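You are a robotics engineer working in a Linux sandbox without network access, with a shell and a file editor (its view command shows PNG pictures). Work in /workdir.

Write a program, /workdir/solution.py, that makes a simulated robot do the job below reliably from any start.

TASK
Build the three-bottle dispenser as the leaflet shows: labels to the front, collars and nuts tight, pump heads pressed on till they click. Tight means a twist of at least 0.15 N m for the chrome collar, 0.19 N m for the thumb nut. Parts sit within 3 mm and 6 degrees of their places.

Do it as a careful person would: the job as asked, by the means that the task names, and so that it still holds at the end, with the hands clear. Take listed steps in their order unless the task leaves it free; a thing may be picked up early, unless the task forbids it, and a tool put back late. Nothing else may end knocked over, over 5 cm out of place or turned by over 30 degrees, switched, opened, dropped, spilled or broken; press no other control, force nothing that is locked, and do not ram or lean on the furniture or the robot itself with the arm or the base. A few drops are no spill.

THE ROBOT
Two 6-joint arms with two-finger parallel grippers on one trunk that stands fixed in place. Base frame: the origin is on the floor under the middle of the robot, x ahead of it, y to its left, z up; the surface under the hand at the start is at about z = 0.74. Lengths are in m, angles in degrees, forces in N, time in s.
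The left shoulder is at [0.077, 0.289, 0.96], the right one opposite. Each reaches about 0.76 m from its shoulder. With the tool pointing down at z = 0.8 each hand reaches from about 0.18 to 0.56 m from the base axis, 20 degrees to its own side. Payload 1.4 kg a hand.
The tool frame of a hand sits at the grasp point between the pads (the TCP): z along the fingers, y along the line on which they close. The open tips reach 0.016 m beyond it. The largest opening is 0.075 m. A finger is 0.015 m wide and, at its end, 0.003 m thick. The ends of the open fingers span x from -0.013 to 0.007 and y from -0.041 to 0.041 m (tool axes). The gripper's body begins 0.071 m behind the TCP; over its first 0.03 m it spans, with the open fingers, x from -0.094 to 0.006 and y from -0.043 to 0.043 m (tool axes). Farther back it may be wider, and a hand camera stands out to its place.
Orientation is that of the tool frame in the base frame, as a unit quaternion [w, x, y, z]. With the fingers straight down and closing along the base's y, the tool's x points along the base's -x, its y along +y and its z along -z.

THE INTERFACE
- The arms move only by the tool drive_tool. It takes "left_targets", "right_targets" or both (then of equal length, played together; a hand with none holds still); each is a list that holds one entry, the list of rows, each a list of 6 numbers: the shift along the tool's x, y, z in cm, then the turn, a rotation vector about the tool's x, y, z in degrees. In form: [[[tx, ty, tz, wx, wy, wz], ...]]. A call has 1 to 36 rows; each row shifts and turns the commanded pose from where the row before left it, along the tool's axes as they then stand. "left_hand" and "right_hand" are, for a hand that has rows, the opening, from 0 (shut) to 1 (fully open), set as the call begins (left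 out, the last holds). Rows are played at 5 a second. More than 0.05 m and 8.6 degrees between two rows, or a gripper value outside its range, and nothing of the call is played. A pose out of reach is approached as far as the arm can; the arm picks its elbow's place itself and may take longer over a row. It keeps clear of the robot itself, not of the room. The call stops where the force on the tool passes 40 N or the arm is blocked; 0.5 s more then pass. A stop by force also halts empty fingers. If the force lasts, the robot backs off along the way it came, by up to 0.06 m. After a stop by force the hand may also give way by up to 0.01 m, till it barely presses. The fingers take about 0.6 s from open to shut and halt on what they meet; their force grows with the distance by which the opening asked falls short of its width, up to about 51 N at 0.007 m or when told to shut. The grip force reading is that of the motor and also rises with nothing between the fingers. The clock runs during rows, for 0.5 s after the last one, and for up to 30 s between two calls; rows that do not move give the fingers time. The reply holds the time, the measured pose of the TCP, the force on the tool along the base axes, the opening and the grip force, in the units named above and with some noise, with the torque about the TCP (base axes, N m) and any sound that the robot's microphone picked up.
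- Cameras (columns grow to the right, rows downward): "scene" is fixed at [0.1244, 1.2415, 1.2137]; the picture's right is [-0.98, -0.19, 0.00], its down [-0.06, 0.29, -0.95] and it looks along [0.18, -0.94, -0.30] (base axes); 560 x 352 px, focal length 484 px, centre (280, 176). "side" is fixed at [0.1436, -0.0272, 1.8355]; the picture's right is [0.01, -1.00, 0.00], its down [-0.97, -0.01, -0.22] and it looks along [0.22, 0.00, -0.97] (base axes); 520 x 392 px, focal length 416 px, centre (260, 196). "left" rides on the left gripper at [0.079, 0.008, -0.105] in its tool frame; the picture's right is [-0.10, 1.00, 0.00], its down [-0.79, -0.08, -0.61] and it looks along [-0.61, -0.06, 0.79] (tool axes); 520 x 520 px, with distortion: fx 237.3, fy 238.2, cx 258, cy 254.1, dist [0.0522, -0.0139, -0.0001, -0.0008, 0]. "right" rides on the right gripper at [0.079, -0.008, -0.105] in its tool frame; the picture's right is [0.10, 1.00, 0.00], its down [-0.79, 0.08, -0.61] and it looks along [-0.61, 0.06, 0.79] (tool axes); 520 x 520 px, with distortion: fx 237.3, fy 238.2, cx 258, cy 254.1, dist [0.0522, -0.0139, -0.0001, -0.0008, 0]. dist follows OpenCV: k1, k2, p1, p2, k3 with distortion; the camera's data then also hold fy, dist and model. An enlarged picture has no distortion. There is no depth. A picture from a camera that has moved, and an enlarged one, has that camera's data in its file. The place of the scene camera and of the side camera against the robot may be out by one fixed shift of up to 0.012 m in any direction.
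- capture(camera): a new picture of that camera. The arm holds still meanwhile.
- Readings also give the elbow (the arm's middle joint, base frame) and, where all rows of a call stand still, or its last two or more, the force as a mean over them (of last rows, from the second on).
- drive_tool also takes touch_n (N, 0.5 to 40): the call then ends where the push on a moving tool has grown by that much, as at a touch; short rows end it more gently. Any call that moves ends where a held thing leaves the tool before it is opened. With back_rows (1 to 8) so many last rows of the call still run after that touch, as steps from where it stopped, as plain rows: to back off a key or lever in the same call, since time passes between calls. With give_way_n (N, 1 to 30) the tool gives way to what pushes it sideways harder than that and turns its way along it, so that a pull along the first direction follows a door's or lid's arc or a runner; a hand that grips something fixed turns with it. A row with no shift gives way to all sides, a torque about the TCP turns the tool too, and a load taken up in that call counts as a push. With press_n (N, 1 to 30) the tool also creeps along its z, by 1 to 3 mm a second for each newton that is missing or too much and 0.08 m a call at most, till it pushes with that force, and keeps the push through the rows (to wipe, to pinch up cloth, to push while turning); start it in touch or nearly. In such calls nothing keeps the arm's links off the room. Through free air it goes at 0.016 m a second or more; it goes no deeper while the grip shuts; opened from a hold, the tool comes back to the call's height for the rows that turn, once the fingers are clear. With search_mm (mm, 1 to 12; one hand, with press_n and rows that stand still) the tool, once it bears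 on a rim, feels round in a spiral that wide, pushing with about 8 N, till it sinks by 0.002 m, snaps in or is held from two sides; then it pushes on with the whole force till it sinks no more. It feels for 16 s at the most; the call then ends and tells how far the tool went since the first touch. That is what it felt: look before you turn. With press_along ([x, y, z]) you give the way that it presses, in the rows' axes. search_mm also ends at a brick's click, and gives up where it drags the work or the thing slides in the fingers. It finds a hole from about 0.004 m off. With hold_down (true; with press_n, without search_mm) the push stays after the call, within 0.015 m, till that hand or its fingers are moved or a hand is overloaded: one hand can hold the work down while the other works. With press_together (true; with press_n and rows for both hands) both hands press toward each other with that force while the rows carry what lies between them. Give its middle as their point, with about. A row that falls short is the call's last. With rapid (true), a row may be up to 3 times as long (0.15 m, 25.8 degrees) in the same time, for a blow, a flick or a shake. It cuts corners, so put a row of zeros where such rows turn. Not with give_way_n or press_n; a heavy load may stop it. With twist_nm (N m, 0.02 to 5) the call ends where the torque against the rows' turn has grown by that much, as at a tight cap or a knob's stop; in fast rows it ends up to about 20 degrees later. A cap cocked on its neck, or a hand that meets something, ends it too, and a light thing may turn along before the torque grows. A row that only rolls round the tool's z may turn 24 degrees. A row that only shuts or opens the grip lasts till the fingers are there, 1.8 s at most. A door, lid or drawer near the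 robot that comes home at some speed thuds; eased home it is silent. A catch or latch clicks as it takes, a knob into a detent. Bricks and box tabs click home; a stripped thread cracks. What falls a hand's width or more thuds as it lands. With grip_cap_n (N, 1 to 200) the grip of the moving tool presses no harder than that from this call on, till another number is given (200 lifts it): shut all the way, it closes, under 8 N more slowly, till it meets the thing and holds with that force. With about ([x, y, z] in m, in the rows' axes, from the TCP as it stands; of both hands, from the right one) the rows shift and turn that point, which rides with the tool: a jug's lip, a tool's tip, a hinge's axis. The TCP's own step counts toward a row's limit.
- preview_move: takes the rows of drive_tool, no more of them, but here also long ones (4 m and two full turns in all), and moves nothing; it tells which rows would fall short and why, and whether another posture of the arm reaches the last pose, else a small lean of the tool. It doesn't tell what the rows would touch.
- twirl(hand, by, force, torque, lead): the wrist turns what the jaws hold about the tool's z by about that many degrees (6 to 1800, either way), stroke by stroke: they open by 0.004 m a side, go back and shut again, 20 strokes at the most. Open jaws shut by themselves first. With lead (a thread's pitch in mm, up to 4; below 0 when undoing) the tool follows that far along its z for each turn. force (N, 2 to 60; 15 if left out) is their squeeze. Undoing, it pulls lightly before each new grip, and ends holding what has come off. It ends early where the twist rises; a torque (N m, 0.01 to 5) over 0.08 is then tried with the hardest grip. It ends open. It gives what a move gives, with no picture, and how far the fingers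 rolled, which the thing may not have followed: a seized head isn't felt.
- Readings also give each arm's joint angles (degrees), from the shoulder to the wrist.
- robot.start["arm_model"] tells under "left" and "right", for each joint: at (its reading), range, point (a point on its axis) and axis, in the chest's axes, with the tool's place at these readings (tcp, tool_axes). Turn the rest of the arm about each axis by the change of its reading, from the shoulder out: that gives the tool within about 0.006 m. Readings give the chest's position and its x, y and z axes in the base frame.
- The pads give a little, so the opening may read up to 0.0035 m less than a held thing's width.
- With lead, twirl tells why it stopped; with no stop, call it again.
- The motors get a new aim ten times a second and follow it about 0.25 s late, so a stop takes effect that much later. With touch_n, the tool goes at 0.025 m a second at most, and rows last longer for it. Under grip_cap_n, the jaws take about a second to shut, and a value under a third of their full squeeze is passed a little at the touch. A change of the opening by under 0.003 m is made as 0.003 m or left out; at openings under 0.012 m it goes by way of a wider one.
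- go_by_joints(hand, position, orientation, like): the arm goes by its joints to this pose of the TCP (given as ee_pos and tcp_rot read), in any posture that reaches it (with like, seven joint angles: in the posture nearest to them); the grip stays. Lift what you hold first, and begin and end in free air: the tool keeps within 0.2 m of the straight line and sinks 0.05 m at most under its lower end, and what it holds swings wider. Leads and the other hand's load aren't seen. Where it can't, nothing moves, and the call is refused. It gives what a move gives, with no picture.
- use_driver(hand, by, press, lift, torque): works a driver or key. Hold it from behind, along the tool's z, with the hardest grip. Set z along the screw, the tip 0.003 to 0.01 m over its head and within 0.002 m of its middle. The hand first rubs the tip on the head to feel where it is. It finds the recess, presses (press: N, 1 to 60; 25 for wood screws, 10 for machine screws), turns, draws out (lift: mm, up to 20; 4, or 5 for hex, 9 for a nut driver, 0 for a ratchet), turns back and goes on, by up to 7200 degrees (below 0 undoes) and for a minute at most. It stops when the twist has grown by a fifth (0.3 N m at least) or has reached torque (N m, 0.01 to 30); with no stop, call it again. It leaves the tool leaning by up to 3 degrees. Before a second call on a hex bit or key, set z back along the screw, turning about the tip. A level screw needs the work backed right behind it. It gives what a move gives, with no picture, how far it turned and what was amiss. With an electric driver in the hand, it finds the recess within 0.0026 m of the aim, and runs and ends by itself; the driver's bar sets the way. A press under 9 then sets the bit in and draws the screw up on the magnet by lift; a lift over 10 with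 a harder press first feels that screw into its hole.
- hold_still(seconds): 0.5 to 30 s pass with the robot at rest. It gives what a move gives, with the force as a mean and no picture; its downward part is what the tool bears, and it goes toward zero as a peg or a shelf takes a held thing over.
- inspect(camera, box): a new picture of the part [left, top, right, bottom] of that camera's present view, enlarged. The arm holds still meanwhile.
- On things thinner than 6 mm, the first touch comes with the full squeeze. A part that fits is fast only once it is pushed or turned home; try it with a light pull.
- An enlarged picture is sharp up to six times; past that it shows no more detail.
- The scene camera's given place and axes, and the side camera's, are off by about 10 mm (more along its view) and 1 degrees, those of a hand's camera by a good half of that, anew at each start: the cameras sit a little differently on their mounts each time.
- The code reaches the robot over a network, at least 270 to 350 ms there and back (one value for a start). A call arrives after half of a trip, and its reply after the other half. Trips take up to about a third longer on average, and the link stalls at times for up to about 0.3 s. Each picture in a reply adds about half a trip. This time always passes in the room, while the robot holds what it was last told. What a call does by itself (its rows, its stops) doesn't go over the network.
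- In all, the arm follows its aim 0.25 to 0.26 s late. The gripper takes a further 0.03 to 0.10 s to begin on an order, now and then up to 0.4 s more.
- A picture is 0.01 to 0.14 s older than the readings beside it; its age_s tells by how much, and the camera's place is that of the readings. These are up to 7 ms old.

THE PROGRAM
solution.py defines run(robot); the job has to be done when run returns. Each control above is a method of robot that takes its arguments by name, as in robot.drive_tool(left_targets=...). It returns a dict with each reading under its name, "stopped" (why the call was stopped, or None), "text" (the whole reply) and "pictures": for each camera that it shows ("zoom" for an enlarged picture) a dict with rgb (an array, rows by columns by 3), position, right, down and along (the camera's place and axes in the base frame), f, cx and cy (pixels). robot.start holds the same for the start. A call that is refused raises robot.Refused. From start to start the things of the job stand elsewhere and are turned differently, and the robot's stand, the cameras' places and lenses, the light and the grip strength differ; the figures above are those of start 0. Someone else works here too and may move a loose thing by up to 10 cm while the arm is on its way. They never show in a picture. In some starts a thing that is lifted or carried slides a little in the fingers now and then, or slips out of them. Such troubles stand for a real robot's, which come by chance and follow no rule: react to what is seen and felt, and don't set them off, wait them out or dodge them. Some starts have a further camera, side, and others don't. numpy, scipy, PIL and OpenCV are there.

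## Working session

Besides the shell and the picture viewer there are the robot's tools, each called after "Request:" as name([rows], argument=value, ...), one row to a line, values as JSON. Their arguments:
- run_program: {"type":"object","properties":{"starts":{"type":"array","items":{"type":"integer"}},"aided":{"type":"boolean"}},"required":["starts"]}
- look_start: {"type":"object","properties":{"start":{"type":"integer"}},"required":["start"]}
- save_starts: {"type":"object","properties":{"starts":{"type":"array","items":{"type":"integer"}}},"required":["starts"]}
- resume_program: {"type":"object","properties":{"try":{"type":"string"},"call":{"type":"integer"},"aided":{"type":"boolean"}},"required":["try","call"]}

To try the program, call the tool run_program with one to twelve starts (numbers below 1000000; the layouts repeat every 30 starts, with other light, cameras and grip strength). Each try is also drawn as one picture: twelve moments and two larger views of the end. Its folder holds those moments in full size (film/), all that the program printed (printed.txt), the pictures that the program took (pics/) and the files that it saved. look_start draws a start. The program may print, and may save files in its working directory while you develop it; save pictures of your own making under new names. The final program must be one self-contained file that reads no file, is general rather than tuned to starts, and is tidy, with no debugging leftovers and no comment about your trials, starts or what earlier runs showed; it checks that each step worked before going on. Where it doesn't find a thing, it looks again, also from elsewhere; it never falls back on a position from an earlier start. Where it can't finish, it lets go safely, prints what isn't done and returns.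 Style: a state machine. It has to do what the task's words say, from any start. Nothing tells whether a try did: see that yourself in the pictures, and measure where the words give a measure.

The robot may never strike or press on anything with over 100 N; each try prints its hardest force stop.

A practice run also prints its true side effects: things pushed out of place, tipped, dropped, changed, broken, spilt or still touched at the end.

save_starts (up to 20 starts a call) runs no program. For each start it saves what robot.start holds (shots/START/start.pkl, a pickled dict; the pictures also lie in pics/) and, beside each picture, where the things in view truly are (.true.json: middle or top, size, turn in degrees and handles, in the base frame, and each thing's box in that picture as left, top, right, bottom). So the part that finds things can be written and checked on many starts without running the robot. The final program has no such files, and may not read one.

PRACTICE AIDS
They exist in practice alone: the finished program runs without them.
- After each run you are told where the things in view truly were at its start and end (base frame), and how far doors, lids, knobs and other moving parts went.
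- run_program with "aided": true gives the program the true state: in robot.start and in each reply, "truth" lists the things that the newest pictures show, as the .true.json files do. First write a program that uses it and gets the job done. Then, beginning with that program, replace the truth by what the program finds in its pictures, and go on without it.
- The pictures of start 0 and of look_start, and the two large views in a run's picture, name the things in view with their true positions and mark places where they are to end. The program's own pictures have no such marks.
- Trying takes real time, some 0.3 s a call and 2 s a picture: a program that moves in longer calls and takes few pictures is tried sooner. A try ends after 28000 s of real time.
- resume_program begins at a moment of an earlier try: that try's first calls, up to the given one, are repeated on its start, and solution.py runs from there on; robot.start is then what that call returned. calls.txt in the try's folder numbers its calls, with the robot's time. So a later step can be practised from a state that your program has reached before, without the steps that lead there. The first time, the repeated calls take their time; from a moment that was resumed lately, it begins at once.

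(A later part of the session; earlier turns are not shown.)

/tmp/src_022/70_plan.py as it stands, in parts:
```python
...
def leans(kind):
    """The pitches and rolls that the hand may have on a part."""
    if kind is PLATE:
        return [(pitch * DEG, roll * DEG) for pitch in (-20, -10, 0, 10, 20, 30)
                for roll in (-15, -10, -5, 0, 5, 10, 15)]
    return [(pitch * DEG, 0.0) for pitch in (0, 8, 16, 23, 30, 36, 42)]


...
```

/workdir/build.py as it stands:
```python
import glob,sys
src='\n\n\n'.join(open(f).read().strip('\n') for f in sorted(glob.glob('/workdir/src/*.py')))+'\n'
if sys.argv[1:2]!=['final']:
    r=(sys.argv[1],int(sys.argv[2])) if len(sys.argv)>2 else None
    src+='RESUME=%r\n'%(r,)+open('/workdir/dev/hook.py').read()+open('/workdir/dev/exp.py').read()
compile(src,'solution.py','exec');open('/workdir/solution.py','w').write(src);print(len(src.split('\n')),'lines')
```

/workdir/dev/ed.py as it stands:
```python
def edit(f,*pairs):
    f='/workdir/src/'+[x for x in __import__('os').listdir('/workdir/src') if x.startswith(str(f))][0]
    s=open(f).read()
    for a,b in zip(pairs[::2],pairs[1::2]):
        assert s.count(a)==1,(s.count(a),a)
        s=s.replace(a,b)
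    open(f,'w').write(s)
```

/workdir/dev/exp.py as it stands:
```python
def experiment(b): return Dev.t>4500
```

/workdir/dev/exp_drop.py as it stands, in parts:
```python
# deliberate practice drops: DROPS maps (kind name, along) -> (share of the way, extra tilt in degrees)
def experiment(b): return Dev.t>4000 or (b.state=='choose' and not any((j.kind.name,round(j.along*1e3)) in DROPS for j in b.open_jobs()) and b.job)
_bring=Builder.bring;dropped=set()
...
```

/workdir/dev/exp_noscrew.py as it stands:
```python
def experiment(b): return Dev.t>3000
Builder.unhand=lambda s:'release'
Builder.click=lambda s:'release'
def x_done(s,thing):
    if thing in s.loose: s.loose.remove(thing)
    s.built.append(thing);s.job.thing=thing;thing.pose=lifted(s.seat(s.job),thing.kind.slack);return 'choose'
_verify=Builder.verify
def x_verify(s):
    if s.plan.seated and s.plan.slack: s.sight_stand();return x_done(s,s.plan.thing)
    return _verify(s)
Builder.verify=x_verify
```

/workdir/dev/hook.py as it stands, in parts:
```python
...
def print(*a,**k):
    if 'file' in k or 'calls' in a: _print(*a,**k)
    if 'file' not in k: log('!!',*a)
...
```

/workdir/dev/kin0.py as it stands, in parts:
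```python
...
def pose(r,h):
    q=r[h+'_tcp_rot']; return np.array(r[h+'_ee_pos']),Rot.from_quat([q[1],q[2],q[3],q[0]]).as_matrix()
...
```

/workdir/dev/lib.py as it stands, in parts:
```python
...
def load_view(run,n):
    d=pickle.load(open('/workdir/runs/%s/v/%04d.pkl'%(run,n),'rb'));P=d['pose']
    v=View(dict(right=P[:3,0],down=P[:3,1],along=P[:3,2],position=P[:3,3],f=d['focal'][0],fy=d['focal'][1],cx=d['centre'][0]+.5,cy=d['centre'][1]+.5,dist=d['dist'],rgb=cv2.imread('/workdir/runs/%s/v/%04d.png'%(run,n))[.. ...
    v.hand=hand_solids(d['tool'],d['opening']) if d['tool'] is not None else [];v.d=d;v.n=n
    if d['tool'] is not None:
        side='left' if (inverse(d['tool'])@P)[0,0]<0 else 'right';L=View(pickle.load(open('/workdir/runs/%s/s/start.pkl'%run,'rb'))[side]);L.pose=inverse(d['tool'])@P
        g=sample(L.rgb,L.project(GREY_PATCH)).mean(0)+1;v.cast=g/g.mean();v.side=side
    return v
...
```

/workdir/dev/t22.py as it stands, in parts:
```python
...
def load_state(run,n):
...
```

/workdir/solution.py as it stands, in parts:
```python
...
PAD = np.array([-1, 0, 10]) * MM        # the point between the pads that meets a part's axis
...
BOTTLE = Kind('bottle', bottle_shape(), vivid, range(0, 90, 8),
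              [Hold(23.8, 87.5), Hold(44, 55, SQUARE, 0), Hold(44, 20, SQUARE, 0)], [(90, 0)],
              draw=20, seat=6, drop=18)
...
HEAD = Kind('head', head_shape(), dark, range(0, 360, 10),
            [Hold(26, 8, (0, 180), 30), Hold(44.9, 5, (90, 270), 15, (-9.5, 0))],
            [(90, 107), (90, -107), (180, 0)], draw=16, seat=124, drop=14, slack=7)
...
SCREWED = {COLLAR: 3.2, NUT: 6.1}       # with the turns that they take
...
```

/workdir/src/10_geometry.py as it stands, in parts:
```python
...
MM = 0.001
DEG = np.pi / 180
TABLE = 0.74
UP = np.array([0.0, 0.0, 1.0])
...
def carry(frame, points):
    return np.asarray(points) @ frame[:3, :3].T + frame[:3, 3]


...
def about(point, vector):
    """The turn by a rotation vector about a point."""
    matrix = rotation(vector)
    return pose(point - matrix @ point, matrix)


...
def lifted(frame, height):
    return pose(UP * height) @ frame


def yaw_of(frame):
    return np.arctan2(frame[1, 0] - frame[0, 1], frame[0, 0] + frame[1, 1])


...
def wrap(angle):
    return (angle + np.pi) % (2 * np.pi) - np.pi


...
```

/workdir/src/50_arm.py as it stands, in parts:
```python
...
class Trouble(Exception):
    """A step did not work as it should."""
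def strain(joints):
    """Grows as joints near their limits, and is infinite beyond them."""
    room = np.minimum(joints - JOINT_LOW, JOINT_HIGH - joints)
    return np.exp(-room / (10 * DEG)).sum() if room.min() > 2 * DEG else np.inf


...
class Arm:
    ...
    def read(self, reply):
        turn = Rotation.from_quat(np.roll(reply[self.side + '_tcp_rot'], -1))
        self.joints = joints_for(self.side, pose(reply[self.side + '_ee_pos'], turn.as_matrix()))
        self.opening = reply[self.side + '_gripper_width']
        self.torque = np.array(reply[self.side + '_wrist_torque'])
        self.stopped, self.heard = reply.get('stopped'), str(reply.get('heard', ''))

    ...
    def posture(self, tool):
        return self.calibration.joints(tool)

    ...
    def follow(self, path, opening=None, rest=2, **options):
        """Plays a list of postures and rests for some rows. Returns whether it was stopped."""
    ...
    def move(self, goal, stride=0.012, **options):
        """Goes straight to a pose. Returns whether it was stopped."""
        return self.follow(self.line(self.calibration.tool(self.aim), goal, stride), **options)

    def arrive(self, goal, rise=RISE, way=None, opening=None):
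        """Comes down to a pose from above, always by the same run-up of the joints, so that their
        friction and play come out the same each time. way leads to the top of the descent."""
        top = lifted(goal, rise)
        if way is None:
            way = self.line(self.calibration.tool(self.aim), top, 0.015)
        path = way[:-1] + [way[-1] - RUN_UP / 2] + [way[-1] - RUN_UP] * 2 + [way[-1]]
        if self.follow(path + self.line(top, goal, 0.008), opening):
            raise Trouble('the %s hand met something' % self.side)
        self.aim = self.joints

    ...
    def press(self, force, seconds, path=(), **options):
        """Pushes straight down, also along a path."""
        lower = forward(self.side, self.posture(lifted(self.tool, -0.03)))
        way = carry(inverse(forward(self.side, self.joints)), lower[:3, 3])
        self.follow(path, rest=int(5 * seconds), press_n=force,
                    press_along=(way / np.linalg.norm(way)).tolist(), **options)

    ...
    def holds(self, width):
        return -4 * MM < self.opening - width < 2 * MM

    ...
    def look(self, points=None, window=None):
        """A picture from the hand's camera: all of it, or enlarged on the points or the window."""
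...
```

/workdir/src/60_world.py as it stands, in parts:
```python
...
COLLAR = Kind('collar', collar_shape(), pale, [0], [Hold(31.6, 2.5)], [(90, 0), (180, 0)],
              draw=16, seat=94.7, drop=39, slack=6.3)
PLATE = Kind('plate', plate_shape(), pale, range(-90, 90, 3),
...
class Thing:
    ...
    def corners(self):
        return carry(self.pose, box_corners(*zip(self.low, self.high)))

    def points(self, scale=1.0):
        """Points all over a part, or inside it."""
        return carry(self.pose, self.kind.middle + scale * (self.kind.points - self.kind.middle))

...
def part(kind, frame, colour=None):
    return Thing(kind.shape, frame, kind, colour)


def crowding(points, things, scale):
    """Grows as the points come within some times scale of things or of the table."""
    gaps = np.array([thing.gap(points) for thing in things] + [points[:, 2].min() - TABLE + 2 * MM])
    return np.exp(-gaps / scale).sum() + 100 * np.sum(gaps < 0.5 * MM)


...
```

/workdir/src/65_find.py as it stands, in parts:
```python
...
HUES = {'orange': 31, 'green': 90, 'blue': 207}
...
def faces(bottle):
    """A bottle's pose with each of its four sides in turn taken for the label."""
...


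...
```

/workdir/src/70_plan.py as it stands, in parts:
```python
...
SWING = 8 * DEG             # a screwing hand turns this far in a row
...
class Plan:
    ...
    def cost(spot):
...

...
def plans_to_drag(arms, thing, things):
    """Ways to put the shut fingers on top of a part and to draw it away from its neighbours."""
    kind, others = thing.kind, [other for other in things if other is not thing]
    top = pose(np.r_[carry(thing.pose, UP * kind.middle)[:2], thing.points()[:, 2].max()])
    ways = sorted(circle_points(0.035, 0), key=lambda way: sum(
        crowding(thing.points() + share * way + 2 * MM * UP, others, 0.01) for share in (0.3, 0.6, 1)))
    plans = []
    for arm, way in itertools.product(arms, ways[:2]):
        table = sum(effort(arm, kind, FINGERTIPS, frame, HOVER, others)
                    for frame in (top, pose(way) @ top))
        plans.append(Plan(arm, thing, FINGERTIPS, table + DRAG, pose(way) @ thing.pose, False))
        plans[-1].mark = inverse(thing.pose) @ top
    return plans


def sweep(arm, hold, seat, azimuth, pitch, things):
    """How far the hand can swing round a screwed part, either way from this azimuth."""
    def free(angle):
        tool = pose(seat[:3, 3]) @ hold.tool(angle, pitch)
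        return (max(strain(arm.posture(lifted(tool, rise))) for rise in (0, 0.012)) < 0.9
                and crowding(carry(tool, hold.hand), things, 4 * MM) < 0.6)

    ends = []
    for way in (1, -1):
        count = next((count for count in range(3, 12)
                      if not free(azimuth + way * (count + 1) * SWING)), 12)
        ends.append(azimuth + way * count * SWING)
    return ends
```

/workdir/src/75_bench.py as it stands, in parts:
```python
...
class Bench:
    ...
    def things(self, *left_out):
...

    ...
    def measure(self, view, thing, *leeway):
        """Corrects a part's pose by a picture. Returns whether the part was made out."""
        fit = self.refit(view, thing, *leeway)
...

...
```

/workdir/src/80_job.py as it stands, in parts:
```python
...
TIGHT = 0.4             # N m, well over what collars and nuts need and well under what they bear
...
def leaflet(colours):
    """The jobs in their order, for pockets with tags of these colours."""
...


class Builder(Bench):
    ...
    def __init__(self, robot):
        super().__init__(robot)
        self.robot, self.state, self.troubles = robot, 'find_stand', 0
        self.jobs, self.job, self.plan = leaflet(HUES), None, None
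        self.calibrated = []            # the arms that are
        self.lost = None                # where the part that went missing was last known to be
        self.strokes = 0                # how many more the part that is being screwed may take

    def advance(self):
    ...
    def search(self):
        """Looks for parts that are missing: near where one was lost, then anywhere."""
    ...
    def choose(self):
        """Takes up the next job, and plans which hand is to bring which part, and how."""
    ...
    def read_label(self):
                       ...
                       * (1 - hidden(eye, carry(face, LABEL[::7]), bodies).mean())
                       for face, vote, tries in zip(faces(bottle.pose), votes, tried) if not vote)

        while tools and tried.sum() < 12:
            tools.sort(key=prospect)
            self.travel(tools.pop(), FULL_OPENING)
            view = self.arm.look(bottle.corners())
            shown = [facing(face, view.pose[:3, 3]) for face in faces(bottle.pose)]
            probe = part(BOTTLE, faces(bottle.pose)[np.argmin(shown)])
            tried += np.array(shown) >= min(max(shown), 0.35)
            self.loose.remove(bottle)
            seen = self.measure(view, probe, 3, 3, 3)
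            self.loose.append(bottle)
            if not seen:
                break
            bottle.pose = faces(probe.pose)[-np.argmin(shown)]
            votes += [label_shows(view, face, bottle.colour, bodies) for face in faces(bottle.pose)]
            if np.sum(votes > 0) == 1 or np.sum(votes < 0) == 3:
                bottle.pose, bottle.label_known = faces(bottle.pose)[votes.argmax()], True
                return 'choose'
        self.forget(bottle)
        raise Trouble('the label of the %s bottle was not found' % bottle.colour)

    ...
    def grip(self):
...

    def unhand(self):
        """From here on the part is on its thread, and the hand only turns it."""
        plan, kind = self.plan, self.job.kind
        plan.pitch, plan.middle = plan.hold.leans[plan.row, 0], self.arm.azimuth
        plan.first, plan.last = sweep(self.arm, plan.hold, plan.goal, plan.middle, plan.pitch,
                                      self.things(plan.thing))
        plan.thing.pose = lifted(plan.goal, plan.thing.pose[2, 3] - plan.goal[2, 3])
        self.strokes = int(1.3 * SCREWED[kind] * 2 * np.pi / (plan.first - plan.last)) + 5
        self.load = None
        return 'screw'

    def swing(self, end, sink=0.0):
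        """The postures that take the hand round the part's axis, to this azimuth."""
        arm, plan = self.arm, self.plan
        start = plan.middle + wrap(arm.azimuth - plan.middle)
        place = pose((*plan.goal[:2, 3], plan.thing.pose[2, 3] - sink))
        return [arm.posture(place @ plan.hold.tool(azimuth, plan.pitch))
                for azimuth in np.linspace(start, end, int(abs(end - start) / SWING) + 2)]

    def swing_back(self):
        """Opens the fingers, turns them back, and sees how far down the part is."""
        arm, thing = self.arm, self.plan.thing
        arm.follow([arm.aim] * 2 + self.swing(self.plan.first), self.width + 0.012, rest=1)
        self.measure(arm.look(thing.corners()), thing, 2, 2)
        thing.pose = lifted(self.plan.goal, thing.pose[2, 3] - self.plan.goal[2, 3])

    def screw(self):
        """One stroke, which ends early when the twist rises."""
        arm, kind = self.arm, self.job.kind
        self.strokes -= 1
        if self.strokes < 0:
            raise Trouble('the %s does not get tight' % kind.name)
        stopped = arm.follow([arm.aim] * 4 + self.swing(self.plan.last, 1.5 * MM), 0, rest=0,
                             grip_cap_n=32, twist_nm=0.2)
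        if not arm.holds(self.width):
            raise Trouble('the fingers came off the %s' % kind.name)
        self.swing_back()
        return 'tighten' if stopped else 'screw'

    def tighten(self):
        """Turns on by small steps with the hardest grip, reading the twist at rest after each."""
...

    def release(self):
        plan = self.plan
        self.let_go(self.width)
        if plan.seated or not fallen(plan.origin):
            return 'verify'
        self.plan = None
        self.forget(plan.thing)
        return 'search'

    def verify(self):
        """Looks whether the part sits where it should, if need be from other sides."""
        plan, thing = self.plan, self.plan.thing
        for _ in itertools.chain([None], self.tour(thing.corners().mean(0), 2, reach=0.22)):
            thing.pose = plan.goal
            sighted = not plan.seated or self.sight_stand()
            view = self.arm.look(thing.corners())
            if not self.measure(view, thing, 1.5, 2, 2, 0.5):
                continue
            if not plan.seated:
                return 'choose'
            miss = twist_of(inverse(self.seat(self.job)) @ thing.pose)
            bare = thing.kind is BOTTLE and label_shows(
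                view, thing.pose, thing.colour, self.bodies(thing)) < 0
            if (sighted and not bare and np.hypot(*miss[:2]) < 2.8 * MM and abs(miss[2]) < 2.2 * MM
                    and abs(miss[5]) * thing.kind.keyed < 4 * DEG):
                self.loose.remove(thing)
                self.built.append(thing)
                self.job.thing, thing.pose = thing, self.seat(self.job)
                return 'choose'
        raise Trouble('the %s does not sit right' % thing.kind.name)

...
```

```bash
cd /workdir && python3 - <<'E'
exec(open('/workdir/dev/ed.py').read())
s=open('/workdir/src/70_plan.py').read()
s=s[:s.index('def sweep(')]+'''class Winding:
    """How a hand swings to and fro round a part that it screws on, from the azimuth first to the
    azimuth last."""

    def __init__(self, plan, things):
        self.plan, self.middle = plan, plan.arm.azimuth
        self.first, self.last = (self.farthest(way, things) for way in (1, -1))
        turn = SCREWED[plan.thing.kind] * 2 * np.pi
        self.strokes = int(1.3 * turn / (self.first - self.last)) + 5       # that it may still take
        self.lag = np.zeros(3)          # how far the hand falls short as it swings back

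    def tool(self, place, azimuth):
        return pose(place) @ self.plan.hold.tool(azimuth, self.plan.hold.leans[self.plan.row, 0])

    def farthest(self, way, things):
        plan, azimuth = self.plan, self.middle + way * 3 * SWING
        for _ in range(9):
            tool = self.tool(plan.goal[:3, 3], azimuth + way * SWING)
            if (max(strain(plan.arm.posture(lifted(tool, rise))) for rise in (0, 0.012)) >= 0.9
                    or crowding(carry(tool, plan.hold.hand), things, 4 * MM) >= 0.6):
                break
            azimuth += way * SWING
        return azimuth

    def swing(self, end, shift=0.0):
        """The postures that take the hand round the part's axis, to this azimuth."""
        plan = self.plan
        start = self.middle + wrap(plan.arm.azimuth - self.middle)
        place = np.r_[plan.goal[:2, 3], plan.thing.pose[2, 3]] + shift
        return [plan.arm.posture(self.tool(place, azimuth))
                for azimuth in np.linspace(start, end, int(abs(end - start) / SWING) + 2)]

    def learn_lag(self):
        """Compares where the fingers have come to with where the part is seen from there."""
        wanted = self.tool(self.plan.thing.pose[:3, 3], self.first)
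        miss = carry(wanted, PAD) - carry(self.plan.arm.tool, PAD)
        self.lag = np.clip(self.lag + 0.5 * miss, -5 * MM, 5 * MM)
'''
open('/workdir/src/70_plan.py','w').write(s)
edit(70,'''    top = pose(np.r_[carry(thing.pose, UP * kind.middle)[:2], thing.points()[:, 2].max()])
''','''    top = pose(np.r_[carry(thing.pose, UP * kind.middle)[:2], thing.points()[:, 2].max()])
    if top[2, 3] > TABLE + 0.06:
        return []
''')
s=open('/workdir/src/80_job.py').read()
a,b=s.index('    def unhand(self):'),s.index('    def release(self):')
s=s[:a]+'''    def unhand(self):
        """From here on the part is on its thread, and the hand only turns it."""
        self.load, self.winding = None, Winding(self.plan, self.things(self.plan.thing))
        return 'screw'

    def swing_back(self):
        """Opens the fingers, turns them back, and sees how far down the part is."""
        arm, plan, thing, winding = self.arm, self.plan, self.plan.thing, self.winding
        path = [arm.aim] * 2 + winding.swing(winding.first, winding.lag)
        arm.follow(path, self.width + 0.012, rest=1)
        thing.pose = lifted(plan.goal, thing.pose[2, 3] - plan.goal[2, 3])
        if self.measure(arm.look(thing.corners()), thing, 2, 2):
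            winding.learn_lag()

    def screw(self):
        """One stroke, which ends early when the twist rises."""
        arm, kind, winding = self.arm, self.job.kind, self.winding
        winding.strokes -= 1
        if winding.strokes < 0:
            raise Trouble('the %s does not get tight' % kind.name)
        path = [arm.aim] * 4 + winding.swing(winding.last, -1.5 * MM * UP)
        stopped = arm.follow(path, 0, rest=0, grip_cap_n=32, twist_nm=0.2)
        if not arm.holds(self.width):
            raise Trouble('the fingers came off the %s' % kind.name)
        self.swing_back()
        return 'tighten' if stopped else 'screw'

    def tighten(self):
        """Turns on by small steps with the hardest grip, reading the twist at rest after each."""
        arm, winding = self.arm, self.winding
        friction = abs(arm.torque[2])
        arm.grip(0)
        for azimuth in np.arange(winding.first, winding.last, -5 * DEG)[1:15]:
            arm.follow(winding.swing(azimuth)[-1:])
            if arm.holds(self.width) and arm.torque[2] - friction > TIGHT:
                return 'release'
        self.swing_back()
        return 'screw'

    def click(self):
        """Presses a head harder and harder until it snaps on."""
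        arm, plan = self.arm, self.plan
        miss = wrap(yaw_of(self.load.pose) - yaw_of(plan.goal))
        if abs(miss) > 2 * DEG:
            arm.move(about(self.load.pose[:3, 3], -UP * miss) @ arm.tool)
        for force in (20, 25, 30, 30):
            arm.press(force, 2.5)
            if 'snap' in arm.heard:
                break
        arm.press(1, 2)
        return 'release'

'''+s[b:]
open('/workdir/src/80_job.py','w').write(s)
edit(80,'''        self.strokes = 0                # how many more the part that is being screwed may take
''','','self.jobs, self.job, self.plan = leaflet(HUES), None, None','self.jobs, self.job, self.plan, self.winding = leaflet(HUES), None, None, None',
'abs(miss[2]) < 2.2 * MM','abs(miss[2]) < 1.7 * MM')
edit(60,'seat=94.7, drop=39, slack=6.3','seat=95.2, drop=38.5, slack=5.8')
E
grep -n 'SCREWED\|\.slack' src/* | cut -c1-160; awk '/^== insert @[23][0-9][0-9].*collar 62/{p=1} /^== screw/{p=0} p' runs/028_start17/dev.log | cut -c1-170;  awk '/^== insert @[23][0-9][0-9].*collar 62/{p=1} /^== tighten/{p=0} p' runs/028_start15/dev.log | grep -v -e '== screw' -e 'open=0.5' | cut -c1-170
```

```text
src/60_world.py:56:        self.draw, self.seat, self.drop, self.slack, self.foot = np.array(
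src/60_world.py:111:SCREWED = {COLLAR: 3.2, NUT: 6.1}       # with the turns that they take
src/70_plan.py:48:    if kind in SCREWED:
src/70_plan.py:77:        return self.thing.kind.slack if self.seated else 0.0
src/70_plan.py:235:        turn = SCREWED[plan.thing.kind] * 2 * np.pi
src/80_job.py:168:        elif job.kind.slack and np.hypot(*off[:2]) < 3 * MM and off[2] < job.kind.slack + 2 * MM:
src/80_job.py:299:        rest, felt = plan.goal[2, 3] + plan.slack, False
src/80_job.py:306:            if load.pose[2, 3] < rest + (8 if stalled and not plan.slack else 1.8) * MM:
src/80_job.py:307:                return 'release' if not plan.slack else 'click' if load.kind is HEAD else 'unhand'
src/80_job.py:442:            thing = part(job.kind, lifted(seat, job.kind.slack), job.colour)
== insert @216 494s real462 collar 62
 #217 500s r n20 [0. 0. 0.] press=4 F [-0.5 -0.8  2.9] T [-0.01, -0.02, 0.0] w30.1 f54   
  v218 collar q0.93 n70 sh0.68 d [-0.1 -0.2  0.1 -0.1  0.   0. ] at [  2.5  64.8 105.2] tilt0.8 yaw-57.2 vs truth [-3.2  0.5 -1.8] yaw 0 (tilt 1)
 #219 504s r n11 [0. 0. 0.] press=4 F [-1.9 -2.3  4.7] T [-0.02, 0.0, -0.01] w30.1 f54   
  v220 collar q0.88 n61 sh0.63 d [-0. -0.  0. -0.  0. -0.] at [  2.4  64.6 104.9] tilt0.8 yaw-57.2 vs truth [-3.3  0.4 -1.1] yaw 0 (tilt 1)
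 #221 522s r n5 [0. 0. 0.] press=8 search=3 F [-2.  -2.4  8.5] T [-0.06, 0.08, -0.01] w30.1 f54  {'the right tool went since the first touch': [0.0003, 0.0007, -0.0027]} 
 #222 525s r n10 [0. 0. 0.] press=4 F [-2.  -2.5  5.4] T [-0.02, 0.07, -0.03] w30.1 f54   
  v223 collar q0.94 n49 sh0.47 d [-0.  -0.1  0.1 -1.5  1.6 -0.1] at [  1.9  65.  101.4] tilt1.4 yaw-57.9 vs truth [-3.9  0.7 -1.6] yaw 0 (tilt 1)
== unhand @223 525s real531 collar 62
== insert @304 731s real654 collar 62
 #305 737s r n22 [0. 0. 0.] press=4 F [-0.5 -0.6  3. ] T [-0.01, 0.02, 0.05] w30.4 f50   
  v306 collar q0.91 n64 sh0.64 d [-0.2 -0.2  0.1 -0.   0.1 -0. ] at [  4.3  64.4 106.1] tilt0.8 yaw57.2 vs truth [ -8.6 -15.   -0.9] yaw 0 (tilt 1)
 #307 741s r n11 [0. 0. 0.] press=4 F [-1.7 -1.7  4.7] T [-0.01, 0.02, 0.03] w30.4 f50   
  v308 collar q0.93 n66 sh0.65 d [ 0.1  0.1 -0.1  0.  -0.  -0. ] at [  4.1  64.5 105.5] tilt0.8 yaw57.2 vs truth [ -8.7 -15.   -1.5] yaw 0 (tilt 1)
 #309 750s r n5 [0. 0. 0.] press=8 search=3 F [-2.1 -1.4  8.3] T [-0.1, -0.02, -0.03] w30.4 f51 in row 5: it sank and bears again, or is held from two sides {'the right t
 #310 753s r n10 [0. 0. 0.] press=4 F [0.7 0.8 4.7] T [-0.06, 0.01, 0.01] w30.4 f50   
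  v311 collar q0.93 n53 sh0.52 d [-0.2 -0.2  0.1 -0.8  1.1 -0.1] at [  2.4  61.  100.4] tilt0.6 yaw57.0 vs truth [ -7.7 -16.4  -0.6] yaw 0 (tilt 1)
== unhand @311 753s real705 collar 62
 #312 758s r n14 [0.5 8.7 2.7] grip=32 twist=0.2 open=0 F [-2.1 -3.1 -0.2] T [0.05, -0.02, 0.06] w30.4 f31   
  v314 collar q0.98 n80 sh0.74 d [-0.1 -2.6 -0.2  0.   0.   0. ] at [  0.6  59.9 100.2] tilt0.0 yaw57.3 vs truth [ -7.5 -17.4   0.2] yaw 0 (tilt 0)
 #315 768s r n18 [0.7 9.7 4.8] grip=32 twist=0.2 open=0 F [0.5 0.6 4.1] T [-0.05, -0.01, 0.05] w31.2 f30   
  v317 collar q0.90 n75 sh0.75 d [ 0.2 -2.5 -0.6  0.   0.   0. ] at [ 0.9 60.  99.6] tilt0.0 yaw57.3 vs truth [ -7.2 -17.3  -0.4] yaw 0 (tilt 0)
 #318 778s r n18 [1.  9.7 5.2] grip=32 twist=0.2 open=0 F [-3. -1.  1.] T [-0.04, -0.03, 0.05] w30.8 f29   
  v320 collar q0.90 n73 sh0.73 d [ 0.  -2.4 -0.5  0.   0.   0. ] at [ 0.7 60.  99.1] tilt0.0 yaw57.3 vs truth [ -7.4 -17.2   0.1] yaw 0 (tilt 0)
 #321 787s r n18 [0.9 9.7 5. ] grip=32 twist=0.2 open=0 F [-2.9 -2.9 -0.9] T [0.04, -0.03, -0.02] w30.8 f30   
  v323 collar q0.91 n74 sh0.73 d [-0.6 -2.6 -0.6  0.   0.   0. ] at [ 0.  59.8 98.6] tilt0.0 yaw57.3 vs truth [ -7.  -17.4  -0.4] yaw 0 (tilt 0)
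 #324 798s r n18 [0.9 9.7 5.1] grip=32 twist=0.2 open=0 F [-1.8 -3.   2.3] T [-0.11, -0.05, 0.04] w31.2 f30   
  v326 collar q0.89 n72 sh0.73 d [-0.3 -2.5 -0.4  0.   0.   0. ] at [ 0.3 59.9 98.2] tilt0.0 yaw57.3 vs truth [ -7.7 -17.4   0.2] yaw 0 (tilt 0)
 #327 808s r n18 [0.8 9.7 4.9] grip=32 twist=0.2 open=0 F [-2.7 -1.4  1.4] T [-0.09, -0.05, -0.01] w30.4 f29   
  v329 collar q0.94 n76 sh0.74 d [-0.3 -2.5 -0.8  0.   0.   0. ] at [ 0.4 59.9 97.4] tilt0.0 yaw57.3 vs truth [ -7.6 -17.3  -0.6] yaw 0 (tilt 0)
 #330 818s r n18 [1.1 9.7 5.3] grip=32 twist=0.2 open=0 F [-3.8 -3.2  2.8] T [-0.09, -0.01, 0.02] w31.2 f30   
  v332 collar q0.91 n72 sh0.72 d [-0.  -2.5 -0.2  0.   0.   0. ] at [ 0.7 59.9 97.1] tilt0.0 yaw57.3 vs truth [ -7.4 -17.3   0.1] yaw 0 (tilt 0)
 #333 828s r n18 [0.8 9.8 4.8] grip=32 twist=0.2 open=0 F [-2.8 -3.9  0.2] T [-0.07, 0.0, 0.04] w30.8 f29   
  v335 collar q0.94 n73 sh0.70 d [-0.  -2.5 -0.9  0.   0.   0. ] at [ 0.7 59.9 96.3] tilt0.0 yaw57.3 vs truth [ -7.4 -17.3   0.3] yaw 0 (tilt 0)
 #336 838s r n18 [1.1 9.7 5.4] grip=32 twist=0.2 open=0 F [-2.8 -2.5  1.1] T [-0.07, -0.03, 0.0] w30.8 f29   
  v338 collar q0.93 n71 sh0.69 d [-0.4 -2.3 -0.6  0.   0.   0. ] at [ 0.3 60.1 95.7] tilt0.0 yaw57.3 vs truth [ -7.8 -17.1  -0.3] yaw 0 (tilt 0)
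 #339 848s r n18 [1.  9.8 5.1] grip=32 twist=0.2 open=0 F [-2.3 -2.6  0.4] T [-0.07, -0.08, 0.04] w31.2 f29   
  v341 collar q0.88 n67 sh0.69 d [-0.4 -2.7 -0.3  0.   0.   0. ] at [ 0.3 59.7 95.3] tilt0.0 yaw57.3 vs truth [ -7.8 -17.5   0.3] yaw 0 (tilt 0)
 #342 858s r n18 [0.8 9.8 4.9] grip=32 twist=0.2 open=0 F [-2.3 -2.5 -0.3] T [0.01, -0.05, 0.14] w30.4 f30   
  v344 collar q0.95 n72 sh0.69 d [-0.9 -2.4 -0.8  0.   0.   0. ] at [-0.2 60.  94.5] tilt0.0 yaw57.3 vs truth [ -7.3 -17.2  -0.5] yaw 0 (tilt 0)
 #345 866s r n18 [1.1 9.8 5.3] grip=32 twist=0.2 open=0 F [-2.6 -1.4 -0.2] T [-0.05, -0.02, 0.01] w30.4 f30 in row 10: the torque grew by the amount asked  
  v347 collar q0.89 n63 sh0.65 d [-0.4 -2.4  0.1  0.   0.   0. ] at [ 0.3 60.  94.6] tilt0.0 yaw57.3 vs truth [ -7.8 -16.2  -0.4] yaw 0 (tilt 0)
```

```bash
cd /workdir && python3 - <<'E'
exec(open('/workdir/dev/ed.py').read())
edit(50,"raise Trouble('the %s hand met something' % self.side)","raise Trouble('the %s hand did not arrive (%s)' % (self.side, self.stopped))")
edit(80,'''            probe = part(BOTTLE, faces(bottle.pose)[np.argmin(shown)])
            tried += np.array(shown) >= min(max(shown), 0.35)
            self.loose.remove(bottle)
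            seen = self.measure(view, probe, 3, 3, 3)
            self.loose.append(bottle)
            if not seen:
                break
            bottle.pose = faces(probe.pose)[-np.argmin(shown)]
''','''            tried += np.array(shown) >= min(max(shown), 0.35)
            bottle.pose = faces(bottle.pose)[np.argmin(shown)]      # is fitted without its label
            if not self.measure(view, bottle, 3, 3, 3):
                break
            bottle.pose = faces(bottle.pose)[-np.argmin(shown)]
''')
s=open('/workdir/dev/exp_drop.py').read().replace('Dev.t>4000','Dev.t>5000')
open('/workdir/dev/exp_drop.py','w').write(s)
E
cat dev/exp_noscrew.py dev/exp_drop.py > dev/exp.py; cat >> dev/exp.py <<'E'
_r=np.random.default_rng(os.getpid()+int(time.time()*1000)%100000)
DROPS={(k,a):(_r.uniform(.25,.85),_r.choice(t)) for k,As,t in (('bottle',(62,0,-62),(0,40,40)),('pump',(0,),(0,)),('collar',(62,0,-62),(0,50)),('plate',(0,),(0,)),('nut',(116,-116),(0,50)),('head',(62,0,-62),(0,50))) for a in As}
E
python3 build.py; OMP_NUM_THREADS=1 python3 dev/t32.py 0 2; cat > dev/t50.py <<'E'
exec(open('/workdir/dev/t32.py').read().split("if __name__=='__main__':\n  for n")[0])
b=load_state('028_start2',763);b.loose.append(part(HEAD,load_view('028_start2',759).d["fits"][-1]["pose"]))
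t0=time.time();print(b.choose(),b.plan.cost,b.plan.hold.width,time.time()-t0)
E
python3 dev/t50.py
```

```text
2295 lines
0 bL8/-45:0 bL8/-60:0 bL8/-75:1 pR23/75:2 pR23/60:2 pR16/75:2 cR23/-15:4 cR16/-15:3 cR8/-120:3 pL0/-90:6 nL16/-60:3 nR-10/30:3 hR23/30:1 hR8/30:2 hR-10/-30:2
2 bL23/-30:1 bL23/-45:1 bL30/-30:1 pR42/30:4 pR42/-15:3 pR36/15:3 cR16/-60:6>0 cL23/-135:3 cR36/-45:5 cR30/15:4 pL30/0h1:17>0 pL20/-90:14 nL42/-30:5 nR23/-90:3 hL23/-30:1 hR36/30:2 hR30/30:1
approach 25.93211820931578 0.021 12.432463645935059
```

Request:
run_program(starts=[0,4,7,13], aided=true)

```text
start 0: the program ran to its end; ended at 5004 s after 1469 calls; force stops 1, the hardest at 50 N; side effects: none; picture: runs/029_start0/film.png
truly, at the start (base frame, m): square shampoo bottle middle [0.364, 0.335, 0.789], turned -71.0 degrees; white pump middle [0.5, -0.202, 0.795], turned -90.0 degrees; square body wash bottle middle [0.382, 0.474, 0.789], turned 12.0 degrees; white pump middle [0.5, -0.25, 0.795], turned -90.0 degrees; square hand soap bottle middle [0.227, 0.171, 0.789], turned -53.0 degrees; white pump middle [0.5, -0.298, 0.795], turned -90.0 degrees; locking plate middle [0.48, 0.35, 0.754], turned -90.0 degrees; chrome collar middle [0.453, -0.095, 0.747], turned 56.0 degrees; pump head middle [0.246, -0.066, 0.75], turned -116.0 degrees; chrome collar middle [0.36, -0.182, 0.747], turned -69.0 degrees; pump head middle [0.286, -0.233, 0.75], turned -78.0 degrees; chrome collar middle [0.398, -0.338, 0.747], turned -56.0 degrees; pump head middle [0.299, -0.34, 0.75], turned -63.0 degrees; thumb nut middle [0.268, -0.144, 0.747], turned -102.0 degrees; thumb nut middle [0.223, -0.327, 0.747], turned -134.0 degrees; dispenser stand middle [0.37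, 0.05, 0.795], turned -90.0 degrees
truly, at the end (base frame, m): square shampoo bottle middle [0.466, -0.054, 0.762], turned -91.0 degrees; white pump middle [0.37, 0.051, 0.825], turned -171.0 degrees; square body wash bottle middle [0.37, 0.05, 0.795], turned -90.0 degrees; white pump middle [0.372, -0.012, 0.825], turned -89.0 degrees; square hand soap bottle middle [0.371, -0.013, 0.795], turned -90.0 degrees; white pump middle [0.502, -0.054, 0.761], turned -90.0 degrees; locking plate middle [0.461, 0.351, 0.754], turned -91.0 degrees; chrome collar middle [0.624, -0.166, 0.756], turned 37.0 degrees; pump head middle [0.246, -0.066, 0.75], turned -116.0 degrees; chrome collar middle [0.37, 0.05, 0.848], turned 75.0 degrees; pump head middle [0.286, -0.233, 0.75], turned -78.0 degrees; chrome collar middle [0.519, -0.055, 0.762], turned -91.0 degrees; pump head middle [0.299, -0.34, 0.75], turned -63.0 degrees; thumb nut middle [0.268, -0.144, 0.747], turned -102.0 degrees; thumb nut middle [0.223, -0.327, 0.747], turned -134.0 degrees; dispenser stand middle [0.37, 0.05, 0.795], turned -90.0 degrees
calls 1469 time 5003.8 real 4155

start 4: the program ran to its end; ended at 6107 s after 1792 calls; force stops 4, the hardest at 50 N; side effects: hk lock nut0 on the floor; picture: runs/029_start4/film.png
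truly, at the start (base frame, m): square shampoo bottle middle [0.353, 0.445, 0.789], turned -76.0 degrees; white pump middle [0.55, -0.152, 0.795], turned -90.0 degrees; square body wash bottle middle [0.34, 0.528, 0.789], turned -41.0 degrees; white pump middle [0.55, -0.2, 0.795], turned -90.0 degrees; square hand soap bottle middle [0.337, 0.219, 0.789], turned -11.0 degrees; white pump middle [0.55, -0.248, 0.795], turned -90.0 degrees; locking plate middle [0.53, 0.4, 0.754], turned -90.0 degrees; chrome collar middle [0.512, -0.071, 0.747], turned 15.0 degrees; pump head middle [0.336, -0.054, 0.75], turned -133.0 degrees; chrome collar middle [0.446, -0.082, 0.747], turned -94.0 degrees; pump head middle [0.381, -0.143, 0.75], turned -95.0 degrees; chrome collar middle [0.448, -0.196, 0.747], turned -15.0 degrees; pump head middle [0.36, -0.25, 0.75], turned -96.0 degrees; thumb nut middle [0.258, -0.116, 0.747], turned -73.0 degrees; thumb nut middle [0.284, -0.244, 0.747], turned -81.0 degrees; dispenser stand middle [0.42, 0.1, 0.795], turned -90.0 degrees
truly, at the end (base frame, m): square shampoo bottle middle [0.419, 0.161, 0.795], turned -90.0 degrees; white pump middle [0.42, 0.099, 0.825], turned -11.0 degrees; square body wash bottle middle [0.42, 0.099, 0.795], turned -90.0 degrees; white pump middle [0.419, 0.037, 0.825], turned -103.0 degrees; square hand soap bottle middle [0.42, 0.037, 0.795], turned -90.0 degrees; white pump middle [0.419, 0.161, 0.825], turned -136.0 degrees; locking plate middle [0.42, 0.1, 0.834], turned -90.0 degrees; chrome collar middle [0.42, 0.037, 0.848], turned 143.0 degrees; pump head middle [0.336, -0.054, 0.75], turned -133.0 degrees; chrome collar middle [0.419, 0.161, 0.848], turned -35.0 degrees; pump head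 middle [0.381, -0.143, 0.75], turned -95.0 degrees; chrome collar middle [0.42, 0.099, 0.848], turned 65.0 degrees; pump head middle [0.36, -0.25, 0.75], turned -96.0 degrees; thumb nut middle [0.741, 0.589, 0.007], turned -172.0 degrees; thumb nut middle [0.284, -0.244, 0.747], turned -81.0 degrees
calls 1792 time 6106.0 real 5513

start 7: the program ran to its end; ended at 5011 s after 1504 calls; force stops 0; side effects: none; picture: runs/029_start7/film.png
truly, at the start (base frame, m): square shampoo bottle middle [0.324, 0.174, 0.789], turned -56.0 degrees; white pump middle [0.6, -0.252, 0.795], turned -90.0 degrees; square body wash bottle middle [0.32, 0.376, 0.789], turned 123.0 degrees; white pump middle [0.6, -0.3, 0.795], turned -90.0 degrees; square hand soap bottle middle [0.451, 0.255, 0.789], turned -101.0 degrees; white pump middle [0.6, -0.348, 0.795], turned -90.0 degrees; locking plate middle [0.581, 0.296, 0.754], turned -90.0 degrees; chrome collar middle [0.533, -0.222, 0.747], turned -90.0 degrees; pump head middle [0.333, -0.124, 0.75], turned -135.0 degrees; chrome collar middle [0.43, -0.211, 0.747], turned -100.0 degrees; pump head middle [0.36, -0.245, 0.75], turned -101.0 degrees; chrome collar middle [0.442, -0.382, 0.747], turned 28.0 degrees; pump head middle [0.426, -0.304, 0.75], turned -107.0 degrees; thumb nut middle [0.349, -0.191, 0.747], turned -116.0 degrees; thumb nut middle [0.307, -0.353, 0.747], turned -106.0 degrees; dispenser stand middle [0.47, 0.0, 0.795], turned -90.0 degrees
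truly, at the end (base frame, m): 
calls 1504 time 5010.5 real 5811

start 13: the program ran to its end; ended at 3845 s after 1093 calls; force stops 0; side effects: none; picture: runs/029_start13/film.png
truly, at the start (base frame, m): square shampoo bottle middle [0.286, 0.364, 0.789], turned -64.0 degrees; white pump middle [0.55, -0.152, 0.795], turned -90.0 degrees; square body wash bottle middle [0.391, 0.523, 0.789], turned 19.0 degrees; white pump middle [0.55, -0.2, 0.795], turned -90.0 degrees; square hand soap bottle middle [0.399, 0.341, 0.789], turned -90.0 degrees; white pump middle [0.55, -0.248, 0.795], turned -90.0 degrees; locking plate middle [0.53, 0.4, 0.754], turned -90.0 degrees; chrome collar middle [0.499, -0.122, 0.747], turned -121.0 degrees; pump head middle [0.345, -0.063, 0.75], turned -156.0 degrees; chrome collar middle [0.566, -0.082, 0.747], turned 24.0 degrees; pump head middle [0.374, -0.133, 0.75], turned -106.0 degrees; chrome collar middle [0.404, -0.224, 0.747], turned -104.0 degrees; pump head middle [0.367, -0.284, 0.75], turned -95.0 degrees; thumb nut middle [0.286, -0.111, 0.747], turned -116.0 degrees; thumb nut middle [0.268, -0.188, 0.747], turned -93.0 degrees; dispenser stand middle [0.42, 0.1, 0.795], turned -90.0 degrees
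truly, at the end (base frame, m): square shampoo bottle middle [0.42, 0.163, 0.795], turned -90.0 degrees; white pump middle [0.419, 0.1, 0.825], turned -179.0 degrees; square body wash bottle middle [0.42, 0.1, 0.795], turned -90.0 degrees; white pump middle [0.419, 0.037, 0.825], turned -92.0 degrees; square hand soap bottle middle [0.419, 0.038, 0.795], turned -90.0 degrees; white pump middle [0.42, 0.163, 0.825], turned -90.0 degrees; locking plate middle [0.42, 0.1, 0.834], turned -90.0 degrees; chrome collar middle [0.42, 0.163, 0.848], turned -61.0 degrees; pump head middle [0.41, 0.163, 0.882], turned -90.0 degrees; chrome collar middle [0.419, 0.038, 0.848], turned 72.0 degrees; pump head middle [0.369, -0.016, 0.761], turned -121.0 degrees; chrome collar middle [0.42, 0.1, 0.848], turned -67.0 degrees; pump head middle [0.41, 0.1, 0.881], turned -88.0 degrees; thumb nut middle [0.42, 0.216, 0.85], turned -119.0 degrees; thumb nut middle [0.42, -0.016, 0.85], turned -99.0 degrees; dispenser stand middle [0.42, 0.1, 0.795], turned -90.0 degrees
calls 1093 time 3844.0 real 3802
```

```bash
cd /workdir; cat > dev/sum2.py <<'E'
import sys,re
for run in sys.argv[1:]:
    L=open('/workdir/runs/%s/dev.log'%run).read().split('\n');out='## '+run;job=None;state=''
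    for l in L:
        w=l.split()
        if l.startswith('=='):
            state=w[1]
            if len(w)>6 and w[5:7]!=job: job=w[5:7];out+='\n'+' '.join(job)+':'
            if state=='approach':
                m=re.search(r'\[ *(\S+) +(\S+?) *\] az(\S+) (\S+) cost(\S+)',l);out+=' %s%s%d/%d%s$%.0f'%(w[2],w[7][0].upper(),float(m[1]),float(m[2]),'' if m[4]=='seat' else '>',float(m[5]))
            if state=='search': s0=int(w[2][1:])
            if state=='drag': out+=' DRAG'
            if state=='choose' and prev=='search' and int(w[2][1:])-s0>14: out+=' S%d'%(int(w[2][1:])-s0)
            prev=state
        elif l.startswith('!!') and 'calls' not in l and 'dropped' not in l:
            out+=' ['+re.sub(r'\bthe |\.|\[|\]','',' '.join(w[1:]))[:75]+']'
    print(out)
E
python3 dev/sum2.py 029_start0 029_start4 029_start7 029_start13
```

```text
## 029_start0
bottle 62: @76L8/0$0 [DROP at -63 206 14] @102L8/0$0
bottle 0: @122L8/0$0 [DROP at 123 168 53] @148L62/0>$4 [bring: left hand did not arrive (stopped in row 19 (left hand): held thing ] @170L-54/0>$3 @200L8/0$0
bottle -62: @230L16/0$1 [DROP at -34 -58 47] S21 @267L-105/0>$6 S18 @298L-46/0>$3 @325L16/0$0
pump 62: @344R30/0$2
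pump 0: @364R23/0$2 [DROP at  51 -24 56] @388L56/0$4
pump -62: @408R23/0$2
collar 62: @433R23/0$4 [DROP at 81 -7 80] @456L8/0$3
collar 0: @476R16/0$3 [DROP at  90 -154 65] S17 @510R-134/0>$9 @533R56/0>$2 @558R16/0$3
collar -62: @573R8/0$3 [DROP at  29 -80 144] S156 @744R48/0>$3 [grip: fingers missed collar] S137 @892L0/-90>$28 [approach: collar is not where it was] S70 @969L-134/0>$11 [approach: left hand did not arrive (stopped in row 33 (left hand): force on] S90 @1065L48/0>$2 [grip: fingers missed collar] S25 [choose: there is no way to bring collar at -62 mm] S25 [choose: there is no way to bring collar at -62 mm] S72 [choose: there is no way to bring collar at -62 mm] S45 @1258R15/-15>$51 [approach: collar is not where it was] S33 @1298R56/0>$5 [grip: fingers missed collar] [GAVE UP collar at -62 mm]
plate 0: @1321L10/0$5 [DROP at  63 29 144] @1344L0/0>$18 [grip: fingers missed plate] @1363L-10/0>$16 [grip: fingers missed plate] @1382L-10/0>$19 [grip: fingers missed plate] @1400L-10/0>$20 [grip: fingers missed plate] @1420L0/0>$22 [grip: fingers missed plate] @1438L20/0>$21 [approach: plate is not where it was] @1453L20/0>$23
## 029_start4
bottle 62: @73L8/0$0 [DROP at  68 196 43] S30 @118L-46/0>$4 @150L8/0$0 [bring: left hand did not arrive (stopped in row 6 (left hand): held thing l] @179L8/0$0
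bottle 0: @198L8/0$0 [DROP at 108 165 52] @227L-90/0>$6 @252L56/0>$5 [insert: bottle does not go down] [insert: bottle does not go down] @353L-46/0>$3 @384L0/0$0 [bring: left hand did not arrive (stopped in row 5 (left hand): held thing l] S29 @429R-54/0>$4 @464L-10/0$1
bottle -62: @490L16/0$0 [DROP at -71 -67 36] @514L-46/0>$2 @544L8/0$1
pump 62: @573R36/0$3 [bring: right hand did not arrive (stopped in row 20 (right hand): held thin] S19 @607R90/0>$12 @637R56/0$4
pump 0: @665R30/0$2 [DROP at  116 -154 10] @691R120/0>$9 @716R56/0$3
pump -62: @745R23/0$2
collar 62: @768L23/0$4 [DROP at  32 -20 56] @793L-134/0>$9 @817L56/0>$2 @844L8/0$2
collar 0: @868R30/0$4 [DROP at -52 -74 138] S42 @926L8/0$3
collar -62: @951R23/0$3 [DROP at  63 -100 153] S91 @1059R-134/0>$9 S35 @1109R56/0>$2 @1134R23/0$3 [bring: right hand did not arrive (stopped in row 11 (right hand): held thin] @1160R23/0$3
plate 0: @1180L10/4$7 [DROP at  84 30 105] @1203L-15/0>$54 DRAG @1222L-20/0$8
nut 116: @1248L8/0$3 [DROP at -164 -22 61] [check_stand: no clear way for left hand] S219 @1486R-62/0>$7 [approach: nut is not where it was] S299
## 029_start7
bottle 62: @71L16/0$0 [DROP at -34 78 49] @96R62/0>$3 [approach: bottle is not where it was] @115R48/0>$3 @146L16/0$0
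bottle 0: @182L-20/0$2 [DROP at -111 128 19] @209L16/0$1
bottle -62: @233L23/0$1 [DROP at -36 126 34] @261L-46/0>$3 @288L8/0>$2 @305R16/0$0
pump 62: @327R30/0$2
pump 0: @347R30/0$2 [DROP at  62 -91 7] @369R30/0>$51 DRAG @383R30/0>$51 DRAG @397R30/0>$51 DRAG @411R105/0>$15 @439L-46/0$4
pump -62: @465R30/0$2
collar 62: @483R30/0$4 [DROP at -100 -38 12] @508L16/0$3
collar 0: @530R23/0$4 [DROP at -19 -22 188] S410 [choose: there is no way to bring collar at 0 mm] S20 [choose: there is no way to bring collar at 0 mm] S39 @1024R120/0>$10 [approach: collar is not where it was] S60 [choose: there is no way to bring collar at 0 mm] [choose: there is no way to bring collar at 0 mm] S42 @1144R30/-30>$59 [approach: collar is not where it was] S26 [choose: there is no way to bring collar at 0 mm] [choose: there is no way to bring collar at 0 mm] @1206R0/30>$60 [approach: collar is not where it was] S18 [GAVE UP collar at 0 mm]
collar -62: @1230R23/0$3 [DROP at  78 -177 16] @1252R23/0$4
plate 0: @1279L10/4$3 [DROP at  80 133 77] @1304L20/0>$5 @1322L10/4$3
nut 116: @1348L30/0$3 [DROP at -109 16 9] @1372L16/0$3
nut -116: @1391R16/0$3 [DROP at  -14 -185 78] @1416R-54/0>$2 @1440R16/0$3
head 62: @1461L23/0$1 [DROP at -57 34 142] @1485L0/15>$52 DRAG @1501L-134/0>$9
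## 029_start13
bottle 62: @73L8/0$0 [DROP at -119 152 12] @99L8/0$0 [grip: fingers missed bottle] @122L0/0$0
bottle 0: @155L8/0$0 [DROP at -43 346 32] @179L-54/0>$3 @210L0/0$1
bottle -62: @233L16/0$0 [DROP at -19 6 38] @260L16/0$0
pump 62: @287R36/0$3
pump 0: @307R30/0$2 [DROP at  67 -60 13] @332L48/0$4
pump -62: @353R23/0$2
collar 62: @380L36/0$4 [DROP at  36 -32 71] @406L-134/0>$9 S25 @448L48/0>$1 @475L8/0$2
collar 0: @500R30/0$4 [DROP at  52 -228 30] S26 @544R30/0$4
collar -62: @569R23/0$6 [DROP at  122 -155 16] @594R23/0$4
plate 0: @624L10/4$6 [DROP at 122 164 27] @649L-10/4$7
nut 116: @668L8/0$3 [DROP at -121 -93 56] @691L-10/0$3
nut -116: @710R16/0$3 [DROP at  -29 -169 105] @734R36/0$5
head 62: @758L16/0$1 [DROP at -110 -98 34] @783L8/0$1
head 0: @807L23/0$1 [DROP at -81 -96 53] S249 @1071R30/0$2
head -62: [GAVE UP head at -62 mm]
```

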